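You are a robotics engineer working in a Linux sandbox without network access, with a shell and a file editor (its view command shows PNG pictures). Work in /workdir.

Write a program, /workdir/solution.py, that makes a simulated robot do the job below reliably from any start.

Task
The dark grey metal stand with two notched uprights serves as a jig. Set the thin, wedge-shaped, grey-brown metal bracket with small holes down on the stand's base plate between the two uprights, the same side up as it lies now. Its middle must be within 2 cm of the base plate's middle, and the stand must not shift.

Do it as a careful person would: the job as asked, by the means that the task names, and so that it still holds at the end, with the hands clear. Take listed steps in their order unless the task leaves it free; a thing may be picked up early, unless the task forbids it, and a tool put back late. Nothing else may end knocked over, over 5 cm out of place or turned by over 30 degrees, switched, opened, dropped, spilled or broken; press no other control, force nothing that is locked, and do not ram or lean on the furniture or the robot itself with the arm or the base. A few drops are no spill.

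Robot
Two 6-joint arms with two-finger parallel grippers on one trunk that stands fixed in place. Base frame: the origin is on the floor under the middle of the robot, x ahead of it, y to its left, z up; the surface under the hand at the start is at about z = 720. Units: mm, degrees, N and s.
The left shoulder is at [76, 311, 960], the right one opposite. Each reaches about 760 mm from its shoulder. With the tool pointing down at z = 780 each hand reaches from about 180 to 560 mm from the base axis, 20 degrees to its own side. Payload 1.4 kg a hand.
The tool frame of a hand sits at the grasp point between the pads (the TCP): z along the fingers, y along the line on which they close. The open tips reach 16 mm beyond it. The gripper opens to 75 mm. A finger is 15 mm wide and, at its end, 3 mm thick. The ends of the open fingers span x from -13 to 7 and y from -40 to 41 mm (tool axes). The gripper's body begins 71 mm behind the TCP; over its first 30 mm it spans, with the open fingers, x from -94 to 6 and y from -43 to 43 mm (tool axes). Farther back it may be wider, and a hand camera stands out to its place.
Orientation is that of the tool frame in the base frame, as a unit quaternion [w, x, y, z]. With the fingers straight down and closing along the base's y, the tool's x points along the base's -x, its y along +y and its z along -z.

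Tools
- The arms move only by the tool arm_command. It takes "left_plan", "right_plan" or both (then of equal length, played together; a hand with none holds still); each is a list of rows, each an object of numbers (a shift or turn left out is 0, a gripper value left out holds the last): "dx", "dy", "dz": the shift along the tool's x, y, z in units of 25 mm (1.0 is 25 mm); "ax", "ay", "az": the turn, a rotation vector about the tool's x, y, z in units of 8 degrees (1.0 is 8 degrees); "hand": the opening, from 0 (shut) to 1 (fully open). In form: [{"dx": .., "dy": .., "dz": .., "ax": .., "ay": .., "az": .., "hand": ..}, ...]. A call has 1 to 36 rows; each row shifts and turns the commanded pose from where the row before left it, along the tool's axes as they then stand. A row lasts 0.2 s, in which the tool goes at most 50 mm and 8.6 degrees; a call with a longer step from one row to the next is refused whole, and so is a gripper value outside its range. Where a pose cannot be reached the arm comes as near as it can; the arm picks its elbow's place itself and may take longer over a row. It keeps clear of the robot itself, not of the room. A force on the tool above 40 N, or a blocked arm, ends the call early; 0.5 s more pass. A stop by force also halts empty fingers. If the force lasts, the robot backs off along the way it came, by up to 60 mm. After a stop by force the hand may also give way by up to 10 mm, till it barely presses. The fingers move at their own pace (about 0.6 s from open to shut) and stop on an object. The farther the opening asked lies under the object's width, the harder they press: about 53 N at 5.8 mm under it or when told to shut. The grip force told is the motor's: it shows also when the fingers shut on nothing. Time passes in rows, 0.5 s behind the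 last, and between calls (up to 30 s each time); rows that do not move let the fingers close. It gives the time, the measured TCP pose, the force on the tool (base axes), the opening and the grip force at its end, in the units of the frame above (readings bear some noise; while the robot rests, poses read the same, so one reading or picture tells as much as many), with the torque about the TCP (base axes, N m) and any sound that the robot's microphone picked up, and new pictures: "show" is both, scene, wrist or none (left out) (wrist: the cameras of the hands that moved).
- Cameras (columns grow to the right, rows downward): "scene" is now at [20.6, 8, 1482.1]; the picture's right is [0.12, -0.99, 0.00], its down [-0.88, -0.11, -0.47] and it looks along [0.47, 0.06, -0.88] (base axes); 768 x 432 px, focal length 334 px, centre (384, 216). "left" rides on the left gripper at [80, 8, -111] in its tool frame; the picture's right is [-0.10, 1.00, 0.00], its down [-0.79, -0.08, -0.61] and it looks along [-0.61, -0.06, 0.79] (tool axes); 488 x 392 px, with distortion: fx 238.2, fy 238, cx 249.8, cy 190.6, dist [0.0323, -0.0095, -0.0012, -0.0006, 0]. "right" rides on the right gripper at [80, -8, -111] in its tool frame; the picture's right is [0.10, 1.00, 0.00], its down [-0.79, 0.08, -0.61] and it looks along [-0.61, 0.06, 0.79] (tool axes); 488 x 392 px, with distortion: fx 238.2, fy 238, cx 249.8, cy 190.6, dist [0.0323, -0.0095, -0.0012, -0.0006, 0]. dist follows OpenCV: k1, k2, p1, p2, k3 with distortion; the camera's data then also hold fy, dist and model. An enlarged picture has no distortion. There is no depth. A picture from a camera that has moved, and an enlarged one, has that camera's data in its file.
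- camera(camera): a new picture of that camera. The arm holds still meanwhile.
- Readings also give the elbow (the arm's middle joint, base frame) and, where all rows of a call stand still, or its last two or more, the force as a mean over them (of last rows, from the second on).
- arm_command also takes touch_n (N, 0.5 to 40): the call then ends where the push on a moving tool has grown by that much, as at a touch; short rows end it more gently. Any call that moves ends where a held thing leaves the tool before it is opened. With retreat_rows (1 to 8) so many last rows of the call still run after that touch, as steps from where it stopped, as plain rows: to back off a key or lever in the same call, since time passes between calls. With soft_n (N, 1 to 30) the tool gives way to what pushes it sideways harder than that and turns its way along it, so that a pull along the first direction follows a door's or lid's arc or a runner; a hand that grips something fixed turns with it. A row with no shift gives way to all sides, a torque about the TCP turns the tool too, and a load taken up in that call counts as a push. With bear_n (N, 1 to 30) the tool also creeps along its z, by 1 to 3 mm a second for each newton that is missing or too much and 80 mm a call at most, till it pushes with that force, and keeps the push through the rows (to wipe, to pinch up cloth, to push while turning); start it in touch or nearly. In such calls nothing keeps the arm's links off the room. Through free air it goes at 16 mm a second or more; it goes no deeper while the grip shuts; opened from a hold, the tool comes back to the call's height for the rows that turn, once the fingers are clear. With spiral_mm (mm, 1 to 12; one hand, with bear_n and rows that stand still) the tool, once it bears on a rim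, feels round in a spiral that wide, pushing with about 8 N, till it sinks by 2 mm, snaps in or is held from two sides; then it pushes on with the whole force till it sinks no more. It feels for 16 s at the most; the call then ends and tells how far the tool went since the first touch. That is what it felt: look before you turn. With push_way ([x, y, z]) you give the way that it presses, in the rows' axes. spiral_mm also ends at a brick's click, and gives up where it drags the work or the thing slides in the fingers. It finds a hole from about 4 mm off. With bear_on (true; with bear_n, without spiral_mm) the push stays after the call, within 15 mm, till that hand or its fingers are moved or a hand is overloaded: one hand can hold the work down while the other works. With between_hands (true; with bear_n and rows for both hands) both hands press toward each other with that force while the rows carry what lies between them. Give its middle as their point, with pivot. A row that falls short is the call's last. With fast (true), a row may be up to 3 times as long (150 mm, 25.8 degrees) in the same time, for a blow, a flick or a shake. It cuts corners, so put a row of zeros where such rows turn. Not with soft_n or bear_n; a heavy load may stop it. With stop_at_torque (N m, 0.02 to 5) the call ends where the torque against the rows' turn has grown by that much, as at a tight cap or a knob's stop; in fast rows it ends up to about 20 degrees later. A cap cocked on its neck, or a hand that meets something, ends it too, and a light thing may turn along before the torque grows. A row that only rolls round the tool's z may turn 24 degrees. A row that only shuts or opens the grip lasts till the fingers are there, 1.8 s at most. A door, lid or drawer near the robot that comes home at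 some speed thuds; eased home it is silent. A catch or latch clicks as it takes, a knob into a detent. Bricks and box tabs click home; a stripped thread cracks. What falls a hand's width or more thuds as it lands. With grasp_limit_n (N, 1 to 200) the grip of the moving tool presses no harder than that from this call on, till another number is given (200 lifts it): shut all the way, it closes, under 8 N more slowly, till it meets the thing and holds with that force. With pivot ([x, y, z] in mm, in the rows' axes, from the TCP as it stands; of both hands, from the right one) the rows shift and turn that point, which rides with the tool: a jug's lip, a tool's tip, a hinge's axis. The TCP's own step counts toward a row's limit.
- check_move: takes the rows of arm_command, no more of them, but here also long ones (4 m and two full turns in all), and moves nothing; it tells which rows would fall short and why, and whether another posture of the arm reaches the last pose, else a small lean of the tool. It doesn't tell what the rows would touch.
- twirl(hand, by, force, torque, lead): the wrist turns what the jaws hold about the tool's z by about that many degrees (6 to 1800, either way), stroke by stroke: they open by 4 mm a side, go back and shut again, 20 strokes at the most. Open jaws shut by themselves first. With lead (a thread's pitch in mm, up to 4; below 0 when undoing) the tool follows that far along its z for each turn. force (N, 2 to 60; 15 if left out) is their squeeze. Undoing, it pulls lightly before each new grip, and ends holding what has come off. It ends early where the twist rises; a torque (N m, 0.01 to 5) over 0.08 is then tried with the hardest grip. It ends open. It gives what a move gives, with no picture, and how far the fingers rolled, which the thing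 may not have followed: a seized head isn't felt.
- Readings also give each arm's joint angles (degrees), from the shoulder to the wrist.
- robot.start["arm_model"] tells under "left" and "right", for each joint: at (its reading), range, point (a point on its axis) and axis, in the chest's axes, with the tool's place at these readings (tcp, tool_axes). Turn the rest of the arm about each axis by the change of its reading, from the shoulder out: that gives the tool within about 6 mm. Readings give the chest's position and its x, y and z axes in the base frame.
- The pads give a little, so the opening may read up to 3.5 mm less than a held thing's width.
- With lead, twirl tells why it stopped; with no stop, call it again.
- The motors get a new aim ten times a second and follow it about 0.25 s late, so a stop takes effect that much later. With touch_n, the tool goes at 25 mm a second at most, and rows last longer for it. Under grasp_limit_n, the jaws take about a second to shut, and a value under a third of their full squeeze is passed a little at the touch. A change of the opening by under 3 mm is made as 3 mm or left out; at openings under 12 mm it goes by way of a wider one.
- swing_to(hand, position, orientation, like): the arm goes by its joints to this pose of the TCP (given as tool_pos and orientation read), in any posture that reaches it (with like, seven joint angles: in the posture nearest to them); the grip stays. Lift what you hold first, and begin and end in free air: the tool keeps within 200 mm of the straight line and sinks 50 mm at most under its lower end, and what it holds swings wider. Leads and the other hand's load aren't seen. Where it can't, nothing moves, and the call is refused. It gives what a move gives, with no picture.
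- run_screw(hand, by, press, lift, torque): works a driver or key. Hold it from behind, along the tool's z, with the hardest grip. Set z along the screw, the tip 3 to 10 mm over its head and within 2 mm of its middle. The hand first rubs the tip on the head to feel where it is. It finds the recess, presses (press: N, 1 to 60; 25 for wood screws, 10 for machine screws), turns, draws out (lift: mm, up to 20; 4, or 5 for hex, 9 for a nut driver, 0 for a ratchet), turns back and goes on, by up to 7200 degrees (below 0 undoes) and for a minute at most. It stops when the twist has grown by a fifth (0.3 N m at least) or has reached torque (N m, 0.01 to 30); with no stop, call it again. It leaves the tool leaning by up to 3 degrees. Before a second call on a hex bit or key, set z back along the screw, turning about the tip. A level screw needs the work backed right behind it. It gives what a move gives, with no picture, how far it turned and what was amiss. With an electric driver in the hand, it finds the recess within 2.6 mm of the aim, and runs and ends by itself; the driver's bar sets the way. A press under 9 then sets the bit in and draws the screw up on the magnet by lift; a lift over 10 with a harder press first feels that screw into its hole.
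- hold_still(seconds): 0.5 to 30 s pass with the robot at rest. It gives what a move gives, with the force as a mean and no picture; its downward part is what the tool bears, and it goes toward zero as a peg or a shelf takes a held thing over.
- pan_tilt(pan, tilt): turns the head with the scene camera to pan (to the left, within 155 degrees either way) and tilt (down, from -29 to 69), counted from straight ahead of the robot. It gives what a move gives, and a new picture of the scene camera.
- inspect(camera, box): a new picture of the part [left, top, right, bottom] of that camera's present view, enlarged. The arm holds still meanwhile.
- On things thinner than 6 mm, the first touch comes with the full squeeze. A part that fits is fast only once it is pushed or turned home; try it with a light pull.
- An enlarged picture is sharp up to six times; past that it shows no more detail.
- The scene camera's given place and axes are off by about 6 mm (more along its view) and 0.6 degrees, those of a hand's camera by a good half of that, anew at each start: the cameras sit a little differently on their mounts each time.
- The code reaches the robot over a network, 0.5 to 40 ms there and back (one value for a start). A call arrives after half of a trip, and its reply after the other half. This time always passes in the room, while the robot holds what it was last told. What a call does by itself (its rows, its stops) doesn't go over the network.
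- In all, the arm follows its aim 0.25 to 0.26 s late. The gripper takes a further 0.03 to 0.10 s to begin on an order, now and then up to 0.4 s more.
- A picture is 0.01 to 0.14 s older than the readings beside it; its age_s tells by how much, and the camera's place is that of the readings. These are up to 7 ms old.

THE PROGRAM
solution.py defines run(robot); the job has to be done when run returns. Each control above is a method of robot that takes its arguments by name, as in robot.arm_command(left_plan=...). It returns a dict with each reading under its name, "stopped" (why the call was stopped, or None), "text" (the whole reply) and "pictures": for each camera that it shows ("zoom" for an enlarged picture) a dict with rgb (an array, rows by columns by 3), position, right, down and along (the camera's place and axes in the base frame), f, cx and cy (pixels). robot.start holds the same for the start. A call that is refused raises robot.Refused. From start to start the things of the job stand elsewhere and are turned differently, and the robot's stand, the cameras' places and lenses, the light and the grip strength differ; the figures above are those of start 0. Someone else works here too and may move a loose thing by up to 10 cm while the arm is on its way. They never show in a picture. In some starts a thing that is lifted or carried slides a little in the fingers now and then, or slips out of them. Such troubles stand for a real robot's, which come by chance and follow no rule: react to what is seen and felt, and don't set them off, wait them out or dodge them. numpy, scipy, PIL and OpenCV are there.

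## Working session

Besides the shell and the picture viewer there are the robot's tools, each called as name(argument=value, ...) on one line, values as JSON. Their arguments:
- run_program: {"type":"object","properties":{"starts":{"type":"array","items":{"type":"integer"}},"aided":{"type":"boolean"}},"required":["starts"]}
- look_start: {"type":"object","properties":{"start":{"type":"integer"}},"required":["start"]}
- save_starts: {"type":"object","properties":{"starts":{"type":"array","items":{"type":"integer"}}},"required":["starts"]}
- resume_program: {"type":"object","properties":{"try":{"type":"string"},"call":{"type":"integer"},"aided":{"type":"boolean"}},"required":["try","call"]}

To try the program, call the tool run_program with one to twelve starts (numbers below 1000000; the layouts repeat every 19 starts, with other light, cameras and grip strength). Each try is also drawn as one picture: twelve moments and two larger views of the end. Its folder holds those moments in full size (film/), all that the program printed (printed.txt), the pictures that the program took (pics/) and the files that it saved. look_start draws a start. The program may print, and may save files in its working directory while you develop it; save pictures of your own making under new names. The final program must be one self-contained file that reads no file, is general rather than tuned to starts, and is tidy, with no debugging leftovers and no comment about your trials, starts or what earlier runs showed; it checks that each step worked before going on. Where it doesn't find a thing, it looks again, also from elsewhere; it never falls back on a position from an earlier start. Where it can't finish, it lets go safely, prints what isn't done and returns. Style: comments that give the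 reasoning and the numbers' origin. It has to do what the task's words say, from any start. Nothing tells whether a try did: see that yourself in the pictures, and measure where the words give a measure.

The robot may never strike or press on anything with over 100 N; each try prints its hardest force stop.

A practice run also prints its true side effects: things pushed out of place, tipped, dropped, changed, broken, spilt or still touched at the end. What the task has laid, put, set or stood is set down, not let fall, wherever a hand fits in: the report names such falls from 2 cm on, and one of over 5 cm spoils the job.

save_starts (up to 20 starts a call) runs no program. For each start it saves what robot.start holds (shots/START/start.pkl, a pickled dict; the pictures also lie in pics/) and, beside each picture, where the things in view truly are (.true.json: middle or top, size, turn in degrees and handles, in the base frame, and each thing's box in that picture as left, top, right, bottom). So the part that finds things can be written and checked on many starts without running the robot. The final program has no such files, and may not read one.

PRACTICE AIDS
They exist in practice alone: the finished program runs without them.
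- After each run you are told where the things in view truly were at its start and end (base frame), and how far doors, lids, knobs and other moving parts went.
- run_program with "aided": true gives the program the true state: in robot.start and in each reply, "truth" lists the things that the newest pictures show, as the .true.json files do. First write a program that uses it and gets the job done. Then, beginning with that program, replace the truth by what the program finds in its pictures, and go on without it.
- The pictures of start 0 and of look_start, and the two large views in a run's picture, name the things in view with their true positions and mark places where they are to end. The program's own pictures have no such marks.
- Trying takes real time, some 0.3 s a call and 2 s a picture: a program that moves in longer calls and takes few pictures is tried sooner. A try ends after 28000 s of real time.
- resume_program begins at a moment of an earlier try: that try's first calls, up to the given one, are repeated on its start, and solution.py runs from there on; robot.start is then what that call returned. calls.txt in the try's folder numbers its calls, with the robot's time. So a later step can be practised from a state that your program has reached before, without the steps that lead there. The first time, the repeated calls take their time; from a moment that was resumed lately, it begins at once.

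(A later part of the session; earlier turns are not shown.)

View /workdir/v/o.png

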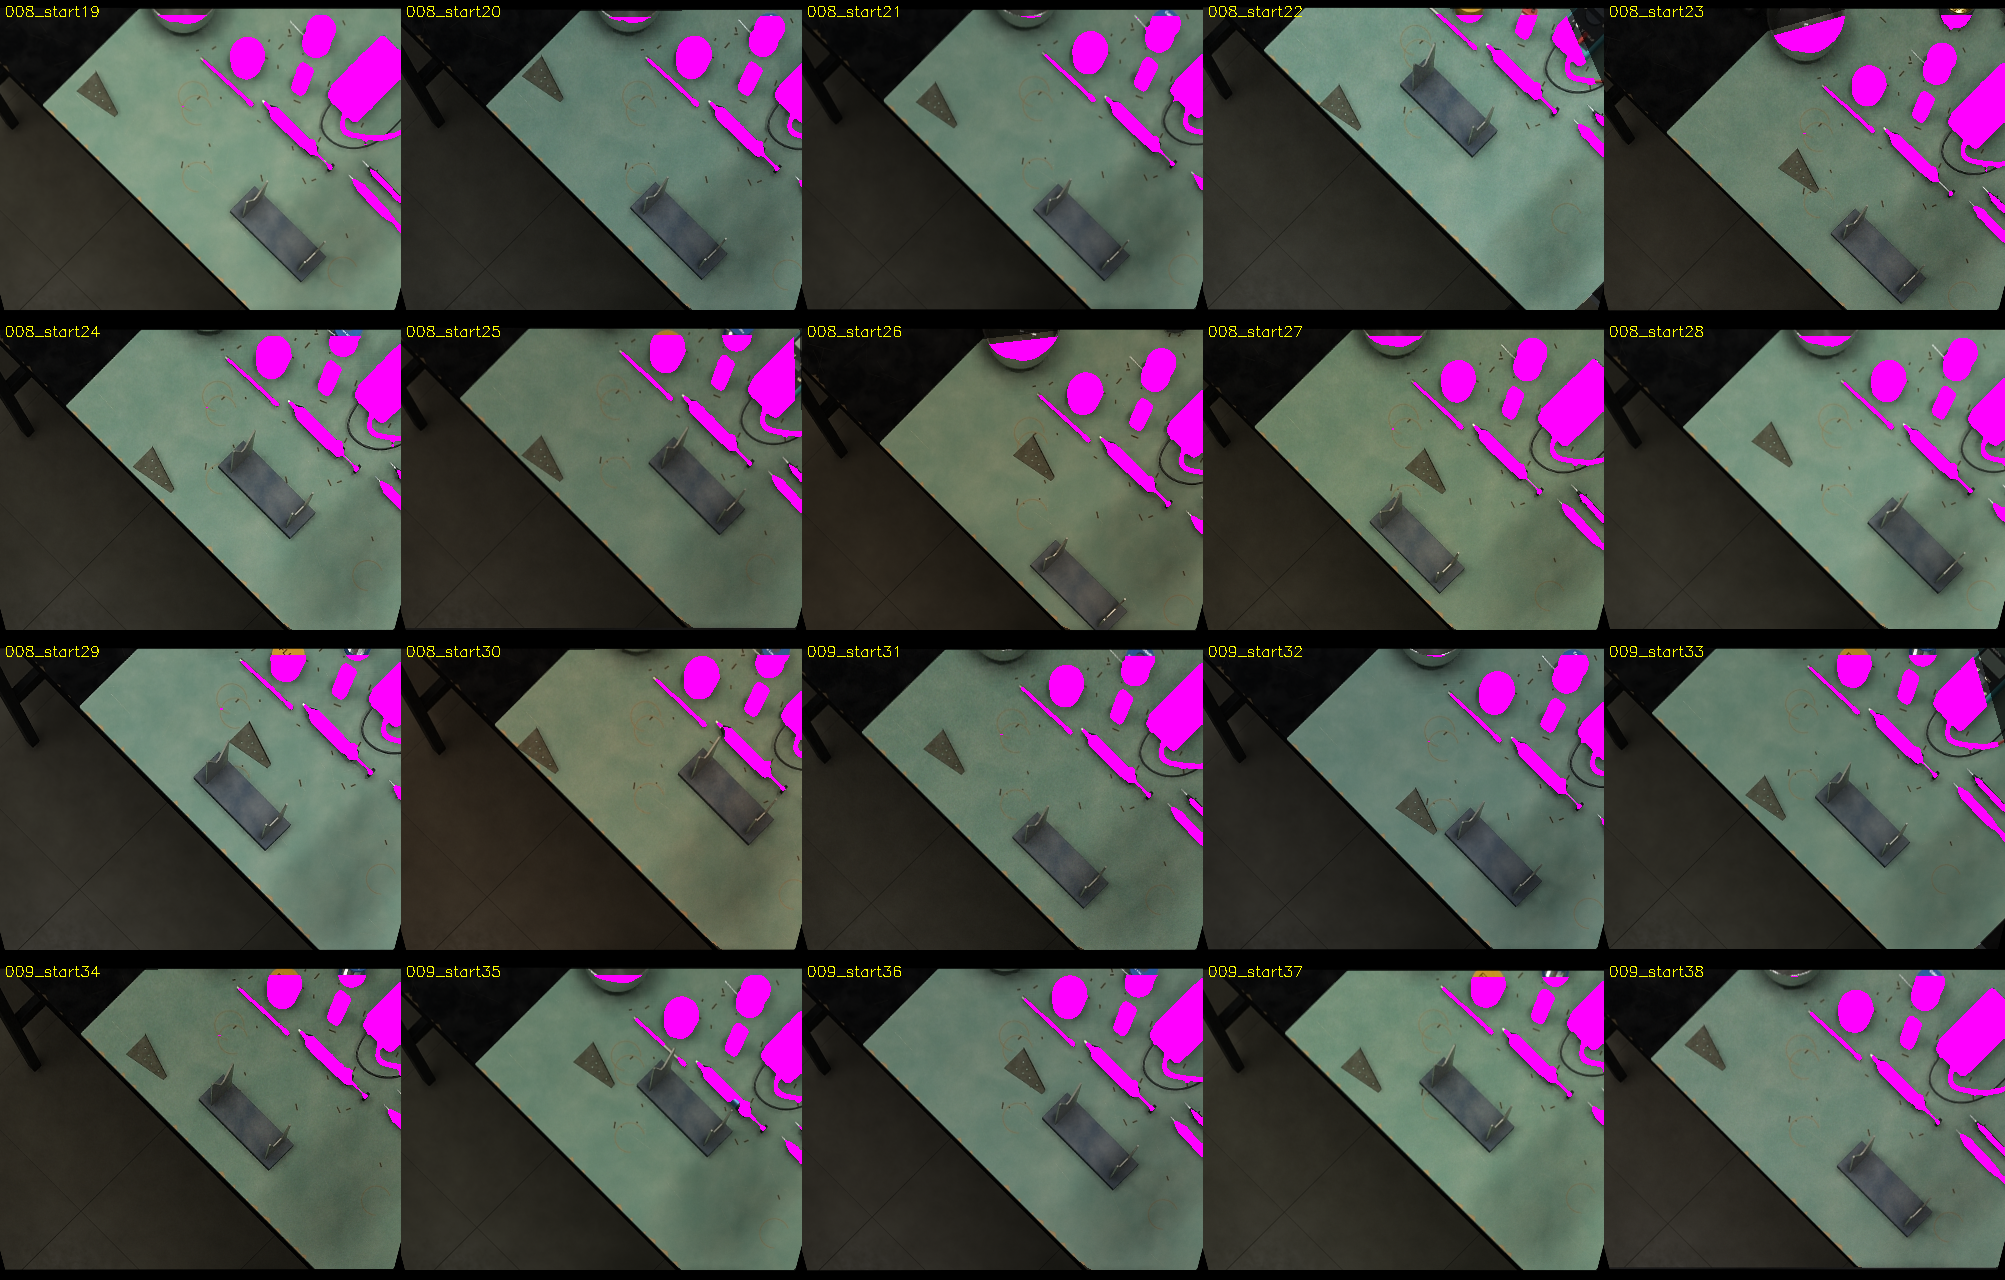

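```bash
cd /workdir; ls; ls src dev runs; cat src/a_head.py; cat src/b_vision.py
```

```text
dev
pics
runs
shots
solution.py
src
start0
v
dev:
cal.py
cal2.py
data.py
e1.py
e2.py
e3.py
e4.py
e4b.py
e5.py
lib.py
mont.py
mv.py
stub.py
t1.py
t2.py
t3.py
t4.py
t5.py
t6.py
tg.py
tp.py
tv1.py
tv2.py
tv3.py
tv4.py
tv5.py
tv6.py

runs:
002_start4
003_start4
004_start4
005_start0
005_start4
006_start7
008_start19
008_start20
008_start21
008_start22
008_start23
008_start24
008_start25
008_start26
008_start27
008_start28
008_start29
008_start30
009_start31
009_start32
009_start33
009_start34
009_start35
009_start36
009_start37
009_start38
009_start39
009_start40
009_start41
009_start42

src:
a_head.py
b_vision.py
c_plan.py
d_job.py
"""Set the wedge-shaped bracket down on the middle of the stand's base plate.

The bracket is a 1 mm sheet, too thin to be taken by its edges, but one of its long edges is bent
up into a low lip. The hand pinches that lip. The work goes in rounds:

1. With both arms drawn back, the head camera finds the stand and the bracket.
2. If the bracket lies on the middle of the base plate, the job is done.
3. If no hand can both pinch it and reach the stand, shut fingertips slide it to a better place.
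4. Otherwise a hand pinches it, carries it low over the mat, brings it in between the uprights
   from the side and sets it down.

The arms' readings are off by millimetres and degrees, so near the work every aim is taken from the
hand's own camera. Any surprise (a thing has been moved, the grip has missed, the bracket has
slipped) ends the round, and the next one begins with a new look.

Units are mm and degrees. A pose is a 4 x 4 matrix in the base frame.
"""
import itertools
from collections import namedtuple

import cv2
import numpy as np
from scipy.spatial.transform import Rotation

TABLE_Z = 720.0

# Bracket, measured in enlarged pictures. Its frame lies under the middle of its outline, with x
# toward the narrow end and z up. The outline runs anticlockwise; its second edge bears the lip.
BRACKET_OUTLINE = np.array([[45.0, -10.5], [45.0, -1.0], [-45.0, 27.7], [-45.0, -27.7]])
SHEET, LIP_HEIGHT = 1.0, 4.7
LIP_HEADING = 162.3             # from the narrow to the wide end
PINCH_AT = (-5.0, 14.4, SHEET)  # on the lip, abreast of the centre of mass, so that it hangs level
PRESS_AT = (-10.0, -1.0, SHEET)  # on the centre of mass, so that it slides without turning

# Stand, measured likewise. Its frame lies under the middle of the base plate, with x along it.
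PLATE_LENGTH, PLATE_WIDTH, PLATE_TOP = 200.0, 70.0, 8.0
UPRIGHT_X, UPRIGHT_THICKNESS, UPRIGHT_WIDTH = 78.0, 4.0, 60.0
UPRIGHT_HEIGHTS = (57.0, 67.0)

# A hand's pose is that of its tool frame moved to the corner of the fingertips that touches first.
TIP = np.array([5.0, 0.0, 16.0])
FULL_OPENING = 75.0
PINCH_OPENING = 27.0    # the inner finger lands well inside the sheet, which is 36 mm wide there
RELEASE_OPENING = 14.0  # under 12 mm the gripper would go by way of a wider opening anyway

LOOK_HEIGHT = 45.0   # from here the fingers hide none of the bracket from the hand's camera
CARRY_HEIGHT = 36.0  # clears the plate despite 12 mm of sag; a slip from here is a short fall
SAFE_HEIGHT = 135.0  # every part of the hand is above the uprights
GOOD_ENOUGH = 13.0   # of the 20 mm allowed, which leaves room for the error of measuring


class Setback(Exception):
    """The round cannot go on; the message says why."""


# ---------------------------------------------------------------------------------------- poses

def shift(x=0.0, y=0.0, z=0.0):
    pose = np.eye(4)
    pose[:3, 3] = x, y, z
    return pose


def turn(x=0.0, y=0.0, z=0.0):
    """The pose that is turned by this rotation vector."""
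    pose = np.eye(4)
    pose[:3, :3] = cv2.Rodrigues(np.radians(np.array([x, y, z], float)))[0]
    return pose


def inverse(pose):
    return np.linalg.inv(pose)


def apply(pose, points):
    """Points given in a frame (or in each of a stack of frames), in the frame above it."""
    return points @ np.swapaxes(pose[..., :3, :3], -1, -2) + pose[..., None, :3, 3]


def yaw_of(pose):
    return np.degrees(np.arctan2(pose[1, 0], pose[0, 0]))


def slope_of(pose):
    return np.degrees(np.arccos(np.clip(pose[2, 2], -1, 1)))


def level(pose, z=None):
    """The same place and heading without any slope, at another height if one is given."""
    return shift(*pose[:2, 3], pose[2, 3] if z is None else z) @ turn(z=yaw_of(pose))


def turn_between(a, b):
    """The rotation vector, in a's axes, that leads from a to b."""
    return Rotation.from_matrix(a[:3, :3].T @ b[:3, :3]).as_rotvec(degrees=True)


def apart(a, b):
    """The distance between two poses as seen from above."""
    return float(np.linalg.norm(a[:2, 3] - b[:2, 3]))


def steps_along(poses, longest, widest):
    """Straight lines through the poses, cut into steps no longer and no wider in angle than given."""
    steps = [poses[0]]
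    for a, b in zip(poses, poses[1:]):
        way, angle = b[:3, 3] - a[:3, 3], turn_between(a, b)
        count = int(max(np.linalg.norm(way) / longest, np.linalg.norm(angle) / widest)) + 1
        steps += [shift(*way * s) @ a @ turn(*angle * s) for s in np.arange(1, count + 1) / count]
    return np.array(steps)


def hand_down(heading, tilt, roll=0.0):
    """Fingers pointing down, then tilted forward toward the heading; the camera rides behind."""
    return turn(z=heading) @ turn(y=180.0 - tilt) @ turn(z=roll)


def box_corners(low, high):
    return np.array(list(itertools.product(*zip(low, high))), float)


def upright_box(end):
    """The lowest and the highest corner of the upright at this end (1 or -1) of the stand."""
    x = end * UPRIGHT_X
    return (np.array([x - UPRIGHT_THICKNESS / 2, -UPRIGHT_WIDTH / 2, 0.0]),
            np.array([x + UPRIGHT_THICKNESS / 2, UPRIGHT_WIDTH / 2, max(UPRIGHT_HEIGHTS)]))


PLATE_BOX = (np.array([-PLATE_LENGTH / 2, -PLATE_WIDTH / 2, 0.0]),
             np.array([PLATE_LENGTH / 2, PLATE_WIDTH / 2, PLATE_TOP]))
BRACKET_CORNERS = np.array([[*corner, z] for corner in BRACKET_OUTLINE for z in (0.0, LIP_HEIGHT)])
# The middle and the half width of the square that holds all that the hands can reach on the table.
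WORK_AREA, WORK_REACH = shift(480.0, 0.0, TABLE_Z), 400.0


def finger_points(opening, sign):
    """Points over one finger, in the hand's frame: a pyramid 78 mm long with a blunt end."""
    return np.array([[2.0 - s * (10.0 + 0.76 * back), sign * (opening / 2 + t * (3.0 + 0.36 * back)), -back]
                     for back in np.linspace(0, 78, 7) for s in (0, 0.5, 1) for t in (0, 1)])


def over_plate(pose, stand):
    x, y, _ = (inverse(stand) @ pose)[:3, 3]
    return abs(x) < PLATE_LENGTH / 2 and abs(y) < PLATE_WIDTH / 2


# --------------------------------------------------------------------------------------- seeing

# A colour is (brightness, greenness, blueness) on a logarithmic scale, less that of the green mat
# in the same picture. This takes out each camera's gain and cast. Values as measured in pictures.
MAT, BROWN, STEEL = np.array([[0.0, 0.0, 0.0], [-0.5, -0.07, -0.22], [-0.3, -0.14, 0.07]], np.float32)
SPREAD = np.array([0.35, 0.045, 0.1], np.float32)

Shape = namedtuple("Shape", "colour outline heights")  # heights: of the outline's edges in turn
RECTANGLE = np.array([[0.5, -0.5], [0.5, 0.5], [-0.5, 0.5], [-0.5, -0.5]])
BRACKET = Shape(BROWN, BRACKET_OUTLINE, (SHEET, LIP_HEIGHT, SHEET, SHEET))
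# The uprights mirror their surroundings, so the stand is told by its plate. The head sees all of
# that; a hand's camera looks from so low that it sees only the bay between the uprights.
PLATE = Shape(STEEL, RECTANGLE * [PLATE_LENGTH, PLATE_WIDTH], (PLATE_TOP,) * 4)
BAY = Shape(STEEL, RECTANGLE * [2 * UPRIGHT_X - UPRIGHT_THICKNESS, PLATE_WIDTH], (PLATE_TOP,) * 4)


def likeness(colours, colour):
    """From 1 for this very colour to 0 for quite another. Shade counts for less than glare."""
    off = (colours - colour) / SPREAD
    off[..., 0] *= np.where(off[..., 0] < 0, 0.5, 1.0)
    return np.exp(-0.5 * np.sum(off ** 2, axis=-1))


class View:
    """A picture and its camera. Where the picture shows nothing of use, its colours are NaN."""

    def __init__(self, picture):
        self.place = np.array(picture["position"], float)
        self.axes = np.array([picture["right"], picture["down"], picture["along"]], float)
        self.focal = np.array([picture["f"], picture.get("fy", picture["f"])])
        self.centre = np.array([picture["cx"], picture["cy"]]) - 0.5
        self.distortion = picture.get("dist", np.zeros(5))[:2]  # the other terms come to under a pixel
        smooth = cv2.GaussianBlur(np.asarray(picture["rgb"], np.float32), (0, 0), 1.0)
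        red, green, blue = cv2.split(np.log(smooth + 8.0))  # the offset tames the grain in the dark
        colours = np.dstack([(red + green + blue) / 3, green - (red + blue) / 2, blue - red])
        # The mat is the greenest of the large areas that are neither dark, blue nor yellow.
        plain = colours[(np.abs(colours[..., 2]) < 0.35) & (colours[..., 0] > np.median(colours[..., 0]) - 0.3)]
        self.colours = colours - np.median(plain[plain[:, 1] >= np.percentile(plain[:, 1], 90) - 0.05], axis=0)

    def pixels(self, points):
        local = (points - self.place) @ self.axes.T
        flat = local[..., :2] / np.maximum(local[..., 2:], 1.0)
        square = np.minimum(np.sum(flat ** 2, axis=-1, keepdims=True), 2.5)  # the picture's corners are at 1.8
        return flat * (1 + self.distortion[0] * square + self.distortion[1] * square ** 2) * self.focal + self.centre

    def at(self, pixels):
        """The colours at a table of pixel places."""
        return cv2.remap(self.colours, np.clip(pixels, -9, 9999).astype(np.float32), None, cv2.INTER_LINEAR,
                         borderValue=(np.nan,) * 3)

    def cover(self, points, margin, colour=np.nan):
        """Blank out, or paint over, what these points span and so many pixels round it."""
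        hull = cv2.convexHull(np.clip(self.pixels(points), -9999, 9999).round().astype(np.int32))
        mask = cv2.fillConvexPoly(np.zeros(self.colours.shape[:2], np.uint8), hull, 1)
        self.colours[cv2.dilate(mask, disc(margin)) > 0] = colour

    def box_round(self, points):
        """The part of the picture that holds these points, as inspect takes it."""
        pixels = np.clip(self.pixels(points), 0, self.colours.shape[1::-1])
        return [int(side) for side in (*pixels.min(axis=0), *pixels.max(axis=0))]

    def from_above(self, pose, reach, cell):
        """The colours of this frame's xy plane, in square cells: rows along x, columns along y."""
        line = np.arange(-round(reach / cell), round(reach / cell) + 1) * cell
        grid = np.stack([*np.meshgrid(line, line, indexing="ij"), np.zeros((len(line),) * 2)], axis=-1)
        return self.at(self.pixels(apply(pose, grid)))


def disc(radius):
    return cv2.getStructuringElement(cv2.MORPH_ELLIPSE, (2 * round(radius) + 1,) * 2)


def filled(outline, size):
    """A square mask of this size, filled within an outline given in cells from its middle."""
    corners = ((outline[:, ::-1] + size // 2) * 16).round().astype(np.int32)
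    return cv2.fillConvexPoly(np.zeros((size, size), np.float32), cv2.convexHull(corners), 1.0, shift=4)


def search(view, shape, around, reach, yaws, count=1):
    """Where in this frame's plane the shape's colour fills its outline and is absent just outside.

    Returns the best places as (score, pose); the score is 1 for a perfect match.
    """
    cell, rim = 2.0, 4
    half = int(np.linalg.norm(shape.outline, axis=1).max() / cell) + rim + 2
    like = likeness(view.from_above(around @ shift(z=shape.heights[0]), reach + half * cell, cell), shape.colour)
    like, known = np.nan_to_num(like).astype(np.float32), np.isfinite(like).astype(np.float32)

    def mean(mask, if_hidden):
        total, seen = (cv2.matchTemplate(layer, mask, cv2.TM_CCORR) / mask.sum() for layer in (like, known))
        doubt = np.maximum(0.4 - seen, 0.0)  # a place that is mostly out of sight must not win
        return (total + doubt * if_hidden) / (seen + doubt)

    scores = []
    for yaw in yaws:
        inside = filled(shape.outline @ turn(z=yaw)[:2, :2].T / cell, 2 * half + 1)
        scores.append(mean(inside, 0.0) - mean(cv2.dilate(inside, disc(rim)) - inside, 1.0))
    best, which = np.max(scores, axis=0), np.argmax(scores, axis=0)
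    found = []
    for _ in range(count):
        row, column = np.unravel_index(best.argmax(), best.shape)
        x, y = (np.array([row, column]) - len(best) // 2) * cell
        found.append((float(best[row, column]), around @ shift(x, y) @ turn(z=yaws[which[row, column]])))
        cv2.circle(best, (int(column), int(row)), half, -1.0, -1)
    return found


def silhouette(view, shape, pose):
    """Points every 3 mm along the shape's edges as the camera sees them, and their normals in the picture."""
    eye = apply(inverse(pose), view.place[None])[0]
    points, ways = [], []
    for a, b, height in zip(shape.outline, np.roll(shape.outline, -1, axis=0), shape.heights):
        length = np.linalg.norm(b - a)
        way = (b - a) / length
        faces_eye = np.dot(eye[:2] - a, [way[1], -way[0]]) > 0
        for along in np.arange(2.0, length - 1.0, 3.0):
            points.append([*(a + way * along), 0.0 if faces_eye else height])
            ways.append([*way, 0.0])
    points = np.array(points)
    ways = view.pixels(apply(pose, points + ways)) - view.pixels(apply(pose, points))
    normals = ways[:, ::-1] * [-1, 1]
    return points, normals / np.maximum(np.linalg.norm(normals, axis=1, keepdims=True), 1e-9)


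def find_edges(view, colour, pixels, normals, reach):
    """Along each normal, how far away the colour ends and how clearly; NaN where that is hidden."""
    width = 3
    offsets = np.arange(-reach - width - 0.5, reach + width + 1.0)
    beside = normals[:, ::-1] * [-1, 1]
    lines = np.mean([view.at((pixels + beside * side)[:, None] + offsets[:, None] * normals[:, None])
                     for side in (-1.0, 0.0, 1.0)], axis=0)
    means = np.lib.stride_tricks.sliding_window_view(lines, width, axis=1).mean(axis=-1)
    like = np.sqrt(likeness(means, colour))
    shaded = np.clip((-0.6 - means[..., 0]) / 0.3, 0.0, 1.0)  # side faces and the lip are nearly black
    contrast = np.linalg.norm((means[:, width:] - means[:, :-width]) / SPREAD, axis=-1)
    strength = contrast * np.maximum(like, shaded)[:, :-width] * (1.0 - 0.8 * like[:, width:])
    hidden = np.isnan(strength[:, reach + 1])
    strength = np.nan_to_num(strength)
    rows, peak = np.arange(len(pixels)), strength[:, 1:-1].argmax(axis=1) + 1
    before, top, after = (strength[rows, peak + step] for step in (-1, 0, 1))
    fraction = np.clip(0.5 * (after - before) / np.maximum(2 * top - before - after, 1e-6), -1.0, 1.0)
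    return peak - reach - 1 + fraction, np.where(hidden, np.nan, top)


def fit(view, shape, guess, leeway):
    """The pose at which the shape's edges lie on those in the picture, and the share of them that do.

    leeway says how far off the guess may well be: along its x, y and z, and about them.
    """
    def posed(change):
        return guess @ shift(*change[:3]) @ turn(*change[3:])

    change, leeway = np.zeros(6), np.array(leeway, float)
    scale = view.focal[0] / np.linalg.norm(guess[:3, 3] - view.place)  # pixels to the mm
    for reach in (round(7 * scale) + 2, round(4 * scale) + 2, round(2 * scale) + 2, 3):
        points, normals = silhouette(view, shape, posed(change))
        pixels = view.pixels(apply(posed(change), points))
        offsets, strength = find_edges(view, shape.colour, pixels, normals, reach)
        targets = pixels + offsets[:, None] * normals
        clear = np.clip(np.nan_to_num(strength) - 0.5, 0.0, 1.0)

        def misses(change):
            return np.sum((view.pixels(apply(posed(change), points)) - targets) * normals, axis=1)

        for tolerance in (reach, reach / 2, reach / 3):
            miss = misses(change)
            slopes = np.array([misses(change + step) - miss for step in np.eye(6) * 0.01]) / 0.01
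            # Neighbouring points err alike, so each counts as if it were good to 2 pixels only.
            weighted = slopes * clear / (1 + (miss / tolerance) ** 2) ** 2 / 2.0 ** 2
            change = change - np.linalg.solve(weighted @ slopes.T + np.diag(leeway ** -2.0),
                                              weighted @ miss + change / leeway ** 2)
    matched = np.sum((clear > 0.3) & (np.abs(misses(change)) < 1.0 + 0.7 * scale))
    return posed(change), matched / max(np.isfinite(strength).sum(), 0.4 * len(points))


class Ground:
    """A map of the mat: how far each place is from its rim and from the loose things on it."""

    CELL = 2.0

    def __init__(self, view, stand, bracket):
        _, parts, sizes, _ = cv2.connectedComponentsWithStats(self.green(view))
        largest = parts == 1 + sizes[1:, cv2.CC_STAT_AREA].argmax()
        mat = cv2.fillConvexPoly(np.zeros(parts.shape, np.uint8), cv2.convexHull(np.argwhere(largest)[:, ::-1]), 1)
        for box in (PLATE_BOX, upright_box(1), upright_box(-1)):
            view.cover(apply(stand, box_corners(*box)), 6, MAT)
        view.cover(apply(bracket, BRACKET_CORNERS), 6, MAT)
        loose = cv2.erode(mat, disc(6)) > self.green(view)  # the rim itself is worn and stained
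        self.rim, self.things = (cv2.distanceTransform(np.uint8(mask), cv2.DIST_L2, 5) * self.CELL
                                 for mask in (mat, ~loose))

    def green(self, view):
        """Where the mat shows. The median takes out specks and stains under 5 mm wide."""
        return cv2.medianBlur(np.uint8(likeness(view.from_above(WORK_AREA, WORK_REACH, self.CELL), MAT) > 0.2), 5)

    def cells(self, points):
        cells = np.round((points[..., :2] - WORK_AREA[:2, 3]) / self.CELL).astype(int) + len(self.rim) // 2
        return tuple(np.moveaxis(np.clip(cells, 0, len(self.rim) - 1), -1, 0))

    def to_rim(self, points):
        return self.rim[self.cells(points)]

    def to_things(self, points):
        return self.things[self.cells(points)]
```

```bash
cd /workdir; cat src/c_plan.py; cat src/d_job.py
```

```text
# ------------------------------------------------------------------------------------- planning

Pinch = namedtuple("Pinch", "side grip route")  # grip: the hand in the bracket's frame
Slide = namedtuple("Slide", "side grip way")

SIDE_SIGN = {"left": 1.0, "right": -1.0}
BRACKET_POINTS = np.array([[*(a + (b - a) * s), 0.0] for s in np.arange(6) / 6
                           for a, b in zip(BRACKET_OUTLINE, np.roll(BRACKET_OUTLINE, -1, axis=0))])
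BODY_POINTS = np.array([[x, y, -71.0] for x in np.linspace(-94, 6, 6) for y in np.linspace(-43, 43, 5)]) - TIP
CAMERA_RADIUS = 22.0  # its housing is a cube of 27 mm, with its middle 13 mm behind the lens


def camera_middle(side):
    return np.array([[88.0, 9.0 * SIDE_SIGN[side], -121.0]]) - TIP


def spare_reach(side, hands):
    """How far each of these hand poses is from the arm's limits, in mm; below 0 it is beyond them.

    The lengths are those of robot.start["arm_model"]. All joints up to the wrist lie in one upright
    plane through the shoulder, so their angles follow from the place of the wrist.
    """
    upper_arm, forearm, forearm_bend, wrist_link = 264.0, 252.3, 13.8, 74.0
    x, y, z = hands[:, :3, 0], hands[:, :3, 1], hands[:, :3, 2]
    wrist = hands[:, :3, 3] - (44.0 + TIP[0]) * x - (166.3 + TIP[2]) * z - [60.0, 300.0 * SIDE_SIGN[side], 960.0]
    radius = np.hypot(wrist[:, 0], wrist[:, 1])
    out = wrist * [1, 1, 0] / radius[:, None]
    across = np.cross([0, 0, 1], out)
    link = np.arctan2(z[:, 2], np.sum(z * out, axis=1))
    ahead, up = radius - 20.0 - wrist_link * np.cos(link), wrist[:, 2] - wrist_link * np.sin(link)
    span = np.hypot(ahead, up)
    bend = np.arccos(np.clip((forearm ** 2 + span ** 2 - upper_arm ** 2) / (2 * forearm * span), -1, 1))
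    pitch = np.degrees(np.arctan2(up, ahead) - bend - link) - forearm_bend
    roll = np.degrees(np.arctan2(np.sum(x * across, axis=1), np.sum(y * across, axis=1)))
    camera = apply(hands, camera_middle(side))[:, 0]
    off_platform = np.maximum(camera[:, 0] - 170.0, camera[:, 2] - 880.0)  # as check_move tells
    per_degree = 4.0  # the hand is about 240 mm long
    return np.min([upper_arm + forearm - span, span - 150.0, per_degree * (88.0 - np.abs(pitch)),
                   per_degree * (118.0 - np.abs(roll)), off_platform], axis=0)


def gap_to_stand(points, stand, with_plate):
    """For each set of points, the least distance to the uprights, and to the plate if asked."""
    local = apply(inverse(stand), points)
    boxes = [upright_box(1), upright_box(-1)] + [PLATE_BOX] * with_plate
    return np.min([np.linalg.norm(local - np.clip(local, low, high), axis=-1).min(axis=-1)
                   for low, high in boxes], axis=0)


def hand_room(side, hands, opening, stand, with_plate=False):
    """For each hand pose, the least of its spare reach and its gaps to the stand and the table."""
    fingers = np.vstack([finger_points(opening, sign) for sign in (1, -1)])
    body, camera = apply(hands, BODY_POINTS), apply(hands, camera_middle(side))
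    return np.min([spare_reach(side, hands),
                   gap_to_stand(apply(hands, fingers), stand, with_plate),
                   gap_to_stand(body, stand, with_plate),
                   gap_to_stand(camera, stand, with_plate) - CAMERA_RADIUS,
                   body[..., 2].min(axis=-1) - stand[2, 3],
                   camera[:, 0, 2] - CAMERA_RADIUS - stand[2, 3]], axis=0)


def clutter_cost(side, hands, ground):
    """A price for low parts of the hand over loose things, which stand up to about 50 mm high."""
    low = np.concatenate([apply(hands, BODY_POINTS), apply(hands, camera_middle(side)) - [0, 0, CAMERA_RADIUS]], axis=1)
    return 100.0 * float(np.max(ground.clutter(low) * (low[..., 2] < TABLE_Z + 55.0)))


def above(hand, height):
    """A pose over this one. It is drawn back as it rises, because the arm reaches less up there."""
    back = max(0.0, height - 30.0) * 0.4 * hand[:2, 2] / max(np.linalg.norm(hand[:2, 2]), 0.3)
    return shift(*-back, height) @ hand


def routes_to_plate(bracket, stand):
    """Ways for the lifted bracket to a pose lengthwise over the plate's middle.

    It is carried lower than the uprights, so it comes in from one side. 90 mm beside the plate's
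    middle line it passes the uprights with some 30 mm to spare.
    """
    start = level(bracket, stand[2, 3] + CARRY_HEIGHT)
    x, y, _ = (inverse(stand) @ start)[:3, 3]
    for end in (0.0, 180.0):
        def at(along, aside):
            return stand @ shift(along, aside, CARRY_HEIGHT) @ turn(z=end)
        if abs(x) < 30.0:
            yield [start, at(0, 0)]
        for aside in (90.0, -90.0):
            corner = [] if y / aside > 1 else [shift(*at(x, aside)[:3, 3]) @ turn(z=yaw_of(start))]
            yield [start, *corner, at(0, aside), at(0, 0)]


def plan_pinch(bracket, stand, ground, slack, sides=("right", "left")):
    """The best way to pinch the bracket and take it to the plate with one hand, or None.

    Tilting the hand along the lip keeps the fingertips level and lengthens the reach. Beyond 35
    degrees the camera comes too near the table. slack is the room asked for at the pinch.
    """
    best, best_cost = None, np.inf
    on_mat = not over_plate(bracket, stand)
    grips = [(tilt, shift(*PINCH_AT) @ hand_down(heading, tilt))
             for heading in (LIP_HEADING, LIP_HEADING - 180.0) for tilt in range(0, 36, 5)]
    picks = np.array([bracket @ grip for _, grip in grips])
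    routes = None
    for side in sides:
        rooms = hand_room(side, picks, PINCH_OPENING, stand)
        if on_mat:  # a finger that lands on the plate's edge cannot reach down to the lip
            rooms[hand_room(side, picks, PINCH_OPENING, stand, with_plate=True) < 8.0] = -1.0
        for (tilt, grip), pick, room in zip(grips, picks, rooms):
            if room < slack:
                continue
            way_in = steps_along([pick, above(pick, LOOK_HEIGHT), above(pick, SAFE_HEIGHT)], 20.0, 10.0)
            if hand_room(side, way_in, PINCH_OPENING, stand).min() < min(slack, 10.0):
                continue
            routes = routes or [(route, steps_along(route + [route[-1] @ shift(z=PLATE_TOP - CARRY_HEIGHT)], 15.0, 8.0))
                                for route in routes_to_plate(bracket, stand)]
            for route, steps in routes:
                outlines = apply(steps, BRACKET_POINTS)
                gaps = gap_to_stand(outlines, stand, with_plate=False)
                route_room = hand_room(side, steps @ grip, RELEASE_OPENING, stand).min()
                if route_room < min(slack, 12.0) or gaps.min() < min(15.0, gaps[0] - 1.0):
                    continue
                cost = (abs(tilt - 18.0) + 0.7 * len(steps) + 8.0 * ground.unsafe(outlines).mean(axis=1).sum()
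                        + 2.0 * max(0.0, 35.0 - min(room, route_room)) + clutter_cost(side, pick[None], ground))
                if cost < best_cost:
                    best, best_cost = Pinch(side, grip, route), cost
    return best


def sliding_hand(bracket, way, stand, ground):
    """The best hand and pose to press on the bracket and draw it along this way, or None."""
    best, best_cost = None, np.inf
    press = (bracket @ shift(*PRESS_AT))[:3, 3]
    for side, sign in SIDE_SIGN.items():
        outward = np.degrees(np.arctan2(press[1] - 300.0 * sign, press[0] - 60.0))
        # Rolled by 90 degrees, the camera is out of the way of a steeper tilt.
        for swing, tilt, roll in itertools.product((0, 35, -35, 70, -70), range(5, 56, 10), (0, 90, -90)):
            cost = abs(tilt - 18.0) + 0.3 * (abs(swing) + abs(roll))
            hand = shift(*press) @ hand_down(outward + swing, tilt, roll)
            if cost >= best_cost or spare_reach(side, hand[None])[0] < 8.0:
                continue
            end = shift(*way) @ hand
            steps = steps_along([above(hand, SAFE_HEIGHT), above(hand, LOOK_HEIGHT), hand, end,
                                 above(end, SAFE_HEIGHT)], 20.0, 10.0)
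            room = hand_room(side, steps, 0.0, stand).min()
            cost += 2.0 * max(0.0, 30.0 - room) + clutter_cost(side, steps, ground)
            if room >= 8.0 and cost < best_cost:
                best, best_cost = Slide(side, inverse(bracket) @ hand, way), cost
    return best


def plan_slide(bracket, stand, ground, slack):
    """The shortest slide over free mat to a place where the bracket is easily pinched, or None."""
    outline = apply(bracket, BRACKET_POINTS)
    choices = []
    for way in itertools.product(np.arange(-300.0, 301.0, 20.0), repeat=2):
        length = np.hypot(*way)
        if not 30.0 < length <= 300.0:
            continue
        outlines = outline + np.linspace(0, 1, int(length / 15) + 2)[:, None, None] * [*way, 0.0]
        gaps = gap_to_stand(outlines, stand, with_plate=True)
        if gaps.min() >= min(25.0, gaps[0] - 0.5) and gaps[-1] >= 25.0:
            unsafe = ground.unsafe(outlines).mean(axis=1)
            choices.append((length + 150.0 * unsafe.sum() + 600.0 * unsafe[-1], way))
    for _, way in sorted(choices):
        if plan_pinch(shift(*way) @ bracket, stand, ground, slack):
            slide = sliding_hand(bracket, way, stand, ground)
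            if slide:
                return slide
    return None


# --------------------------------------------------------------------------------------- moving

class Arm:
    """One arm. Its soft joints rest up to 12 mm off their aim, so aim and reading are kept apart."""

    def __init__(self, robot, side):
        self.robot, self.side = robot, side
        self.read(robot.start)
        self.aim = self.pose
        self.parked = False

    def read(self, reply):
        w, x, y, z = reply[self.side + "_orientation"]
        tool = shift(*reply[self.side + "_tool_pos"])
        tool[:3, :3] = Rotation.from_quat([x, y, z, w]).as_matrix()
        self.pose = tool @ shift(*TIP)
        self.opening = reply[self.side + "_width"]

    def go(self, *poses, step=40.0, opening=None):
        """Aim at these poses in turn, along straight lines, with so many mm to a row of 0.2 s."""
        tools = steps_along([self.aim, *poses], step, 7.5) @ shift(*-TIP)
        rows = [dict(zip(("dx", "dy", "dz", "ax", "ay", "az"),
                         np.r_[(inverse(a) @ b)[:3, 3] / 25.0, turn_between(a, b) / 8.0].tolist()))
                for a, b in zip(tools, tools[1:])]
        if opening is not None:
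            rows[0]["hand"] = opening / FULL_OPENING
            rows += [{"dx": 0.0}] * (4 - len(rows))  # time for the fingers to get there
        self.parked = False
        for first in range(0, len(rows), 36):
            reply = self.robot.arm_command(**{self.side + "_plan": rows[first:first + 36]})
            self.read(reply)
            if reply["stopped"]:
                self.aim = self.pose
                raise Setback(f"the {self.side} arm stopped: {reply['stopped']}")
        self.aim = poses[-1]
        if np.linalg.norm(self.lag()) > 45.0:
            self.aim = self.pose
            raise Setback(f"the {self.side} arm did not get to its aim")

    def lag(self):
        return self.aim[:3, 3] - self.pose[:3, 3]

    def steer(self, pose, step=15.0):
        """Bring the reading, rather than the aim, to this pose nearby."""
        self.go(shift(*np.clip(self.lag(), -12.0, 12.0)) @ pose, step=step)

    def set_opening(self, opening):
        self.go(self.aim, opening=opening)

    def touch_down(self, pose, step):
        """Go down to a pose where the hand should touch, and on in steps till it sinks no more.

        Joint friction hides so light a touch from the force reading, but the height tells. The arm
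        presses with only about 0.35 N for each mm that its aim lies deeper.
        """
        self.steer(pose, step=5.0)
        for _ in range(int(18.0 / step)):
            height = self.pose[2, 3]
            self.go(shift(z=-step) @ self.aim, step=step + 1.0)
            if height - self.pose[2, 3] < 0.4 * step:
                break
        else:
            raise Setback("the hand found nothing under it")
        if self.pose[2, 3] > pose[2, 3] + 15.0:
            raise Setback("the hand was held up above the work")

    def look(self):
        """A picture from the hand's camera, in which the gripper itself is marked as hidden."""
        reply = self.robot.camera(camera=self.side)
        view = View(reply["pictures"][self.side])
        for sign in (1, -1):
            view.hide(apply(self.pose, finger_points(self.opening, sign)))
        view.hide(apply(self.pose, box_corners((-99, -75, -87), (1, 75, -78))))
        return view

    def park(self):
        """Rise clear of the work, then draw back in front of the shoulder, out of the head's view."""
        if self.parked:
            return
        rise = TABLE_Z + SAFE_HEIGHT - self.pose[2, 3]
        if rise > 0:
            here = shift(*self.pose[:3, 3] - self.aim[:3, 3]) @ self.aim
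            self.go(above(here, min(rise, LOOK_HEIGHT)), above(here, rise), step=20.0)
        self.go(shift(260.0, 340.0 * SIDE_SIGN[self.side], 970.0) @ hand_down(0.0, 0.0))
        self.parked = True


# -------------------------------------------------------------------------------------- the job

class Job:
    def __init__(self, robot):
        self.robot = robot
        self.arms = {side: Arm(robot, side) for side in SIDE_SIGN}
        self.stand = self.bracket = self.ground = None
        self.slack = 20.0  # room asked for at a pinch: the head camera is off by up to 15 mm

    def survey(self):
        STUB

    def is_done(self):
        return apart(self.bracket, self.stand) < GOOD_ENOUGH and slope_of(self.bracket) < 8.0

    def hover(self, arm, grip, opening):
        """Go over the bracket and return its pose as this hand's camera and readings give it."""
        hand = level(self.bracket) @ grip
        arm.go(above(hand, SAFE_HEIGHT), opening=opening)
        arm.go(above(hand, LOOK_HEIGHT), step=20.0)
        seen = self.see_bracket(arm, self.bracket)
        if seen is None or apart(seen, self.bracket) > 35.0 or abs(turn_between(seen, self.bracket)[2]) > 15.0:
            raise Setback("the bracket is no longer where it was")
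        return seen

    def slide(self, plan):
        """Press the shut fingertips on the bracket and draw it over the mat."""
        arm = self.arms[plan.side]
        seen = self.hover(arm, plan.grip, 0.0)
        hand = shift(*(seen @ plan.grip)[:3, 3] - (level(seen) @ plan.grip)[:3, 3]) @ level(seen) @ plan.grip
        arm.steer(shift(z=14.0) @ hand)
        arm.touch_down(hand, step=6.0)
        end = arm.pose[:2, 3] + plan.way
        arm.go(shift(*plan.way) @ arm.aim, step=10.0)
        arm.go(shift(*np.clip(end - arm.pose[:2, 3], -20.0, 20.0)) @ arm.aim, step=10.0)  # the wrist gives way

    def pinch(self, plan):
        """Take the bracket by its lip and lift it. Returns the plan as it stands after a close look."""
        arm = self.arms[plan.side]
        seen = self.hover(arm, plan.grip, PINCH_OPENING)
        # From here on, things are taken to be where this hand's readings put them.
        self.stand = shift(*seen[:3, 3] - self.bracket[:3, 3]) @ self.stand
        plan = plan_pinch(level(seen), self.stand, self.ground, 4.0, sides=(plan.side,))
        if plan is None:
            self.slack += 12.0
            raise Setback("seen from close by, there is no room to pinch the bracket")
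        arm.go(above(seen @ plan.grip, 30.0), step=20.0)
        arm.steer(shift(z=14.0) @ seen @ plan.grip)
        seen = self.see_bracket(arm, seen)
        if seen is None:
            raise Setback("the bracket went out of sight under the hand")
        arm.touch_down(seen @ plan.grip, step=6.0)
        arm.set_opening(0.0)
        arm.go(shift(z=4.0) @ plan.route[0] @ plan.grip, step=10.0)
        return plan

    def place(self, plan):
        """Carry the bracket along its route, checking the grip and the stand, and set it down."""
        arm = self.arms[plan.side]
        grip = self.check_grip(arm, plan.grip)
        if len(plan.route) > 2:
            arm.go(*[pose @ plan.grip for pose in plan.route[1:-1]], step=20.0)
        goal_on_stand = shift(z=PLATE_TOP - CARRY_HEIGHT) @ inverse(self.stand) @ plan.route[-1]
        for height in (22.0, 10.0):
            grip = self.check_grip(arm, grip)
            stand = self.see_stand(arm, grip)
            hand = stand @ goal_on_stand @ grip
            arm.steer(shift(z=height) @ hand)
        arm.touch_down(hand, step=4.0)
        arm.set_opening(RELEASE_OPENING)

    def one_round(self):
        """Look, and do the next step. Returns True if the look shows that the job is done."""
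        for arm in self.arms.values():
            arm.park()
        self.survey()
        if self.is_done():
            return True
        slack = 8.0 if over_plate(self.bracket, self.stand) else self.slack
        plan = plan_pinch(level(self.bracket), self.stand, self.ground, slack)
        if plan:
            self.place(self.pinch(plan))
            return False
        plan = plan_slide(level(self.bracket), self.stand, self.ground, self.slack + 15.0)
        if plan is None:
            raise Setback("neither hand can reach the bracket")
        self.slide(plan)
        return False


def run(robot):
    job = Job(robot)
    for _ in range(8):
        try:
            if job.one_round():
                print(f"Done: the bracket lies {apart(job.bracket, job.stand):.0f} mm from the plate's middle.")
                return
        except Setback as setback:
            print(f"Starting over: {setback}.")
    print("Not done")
```

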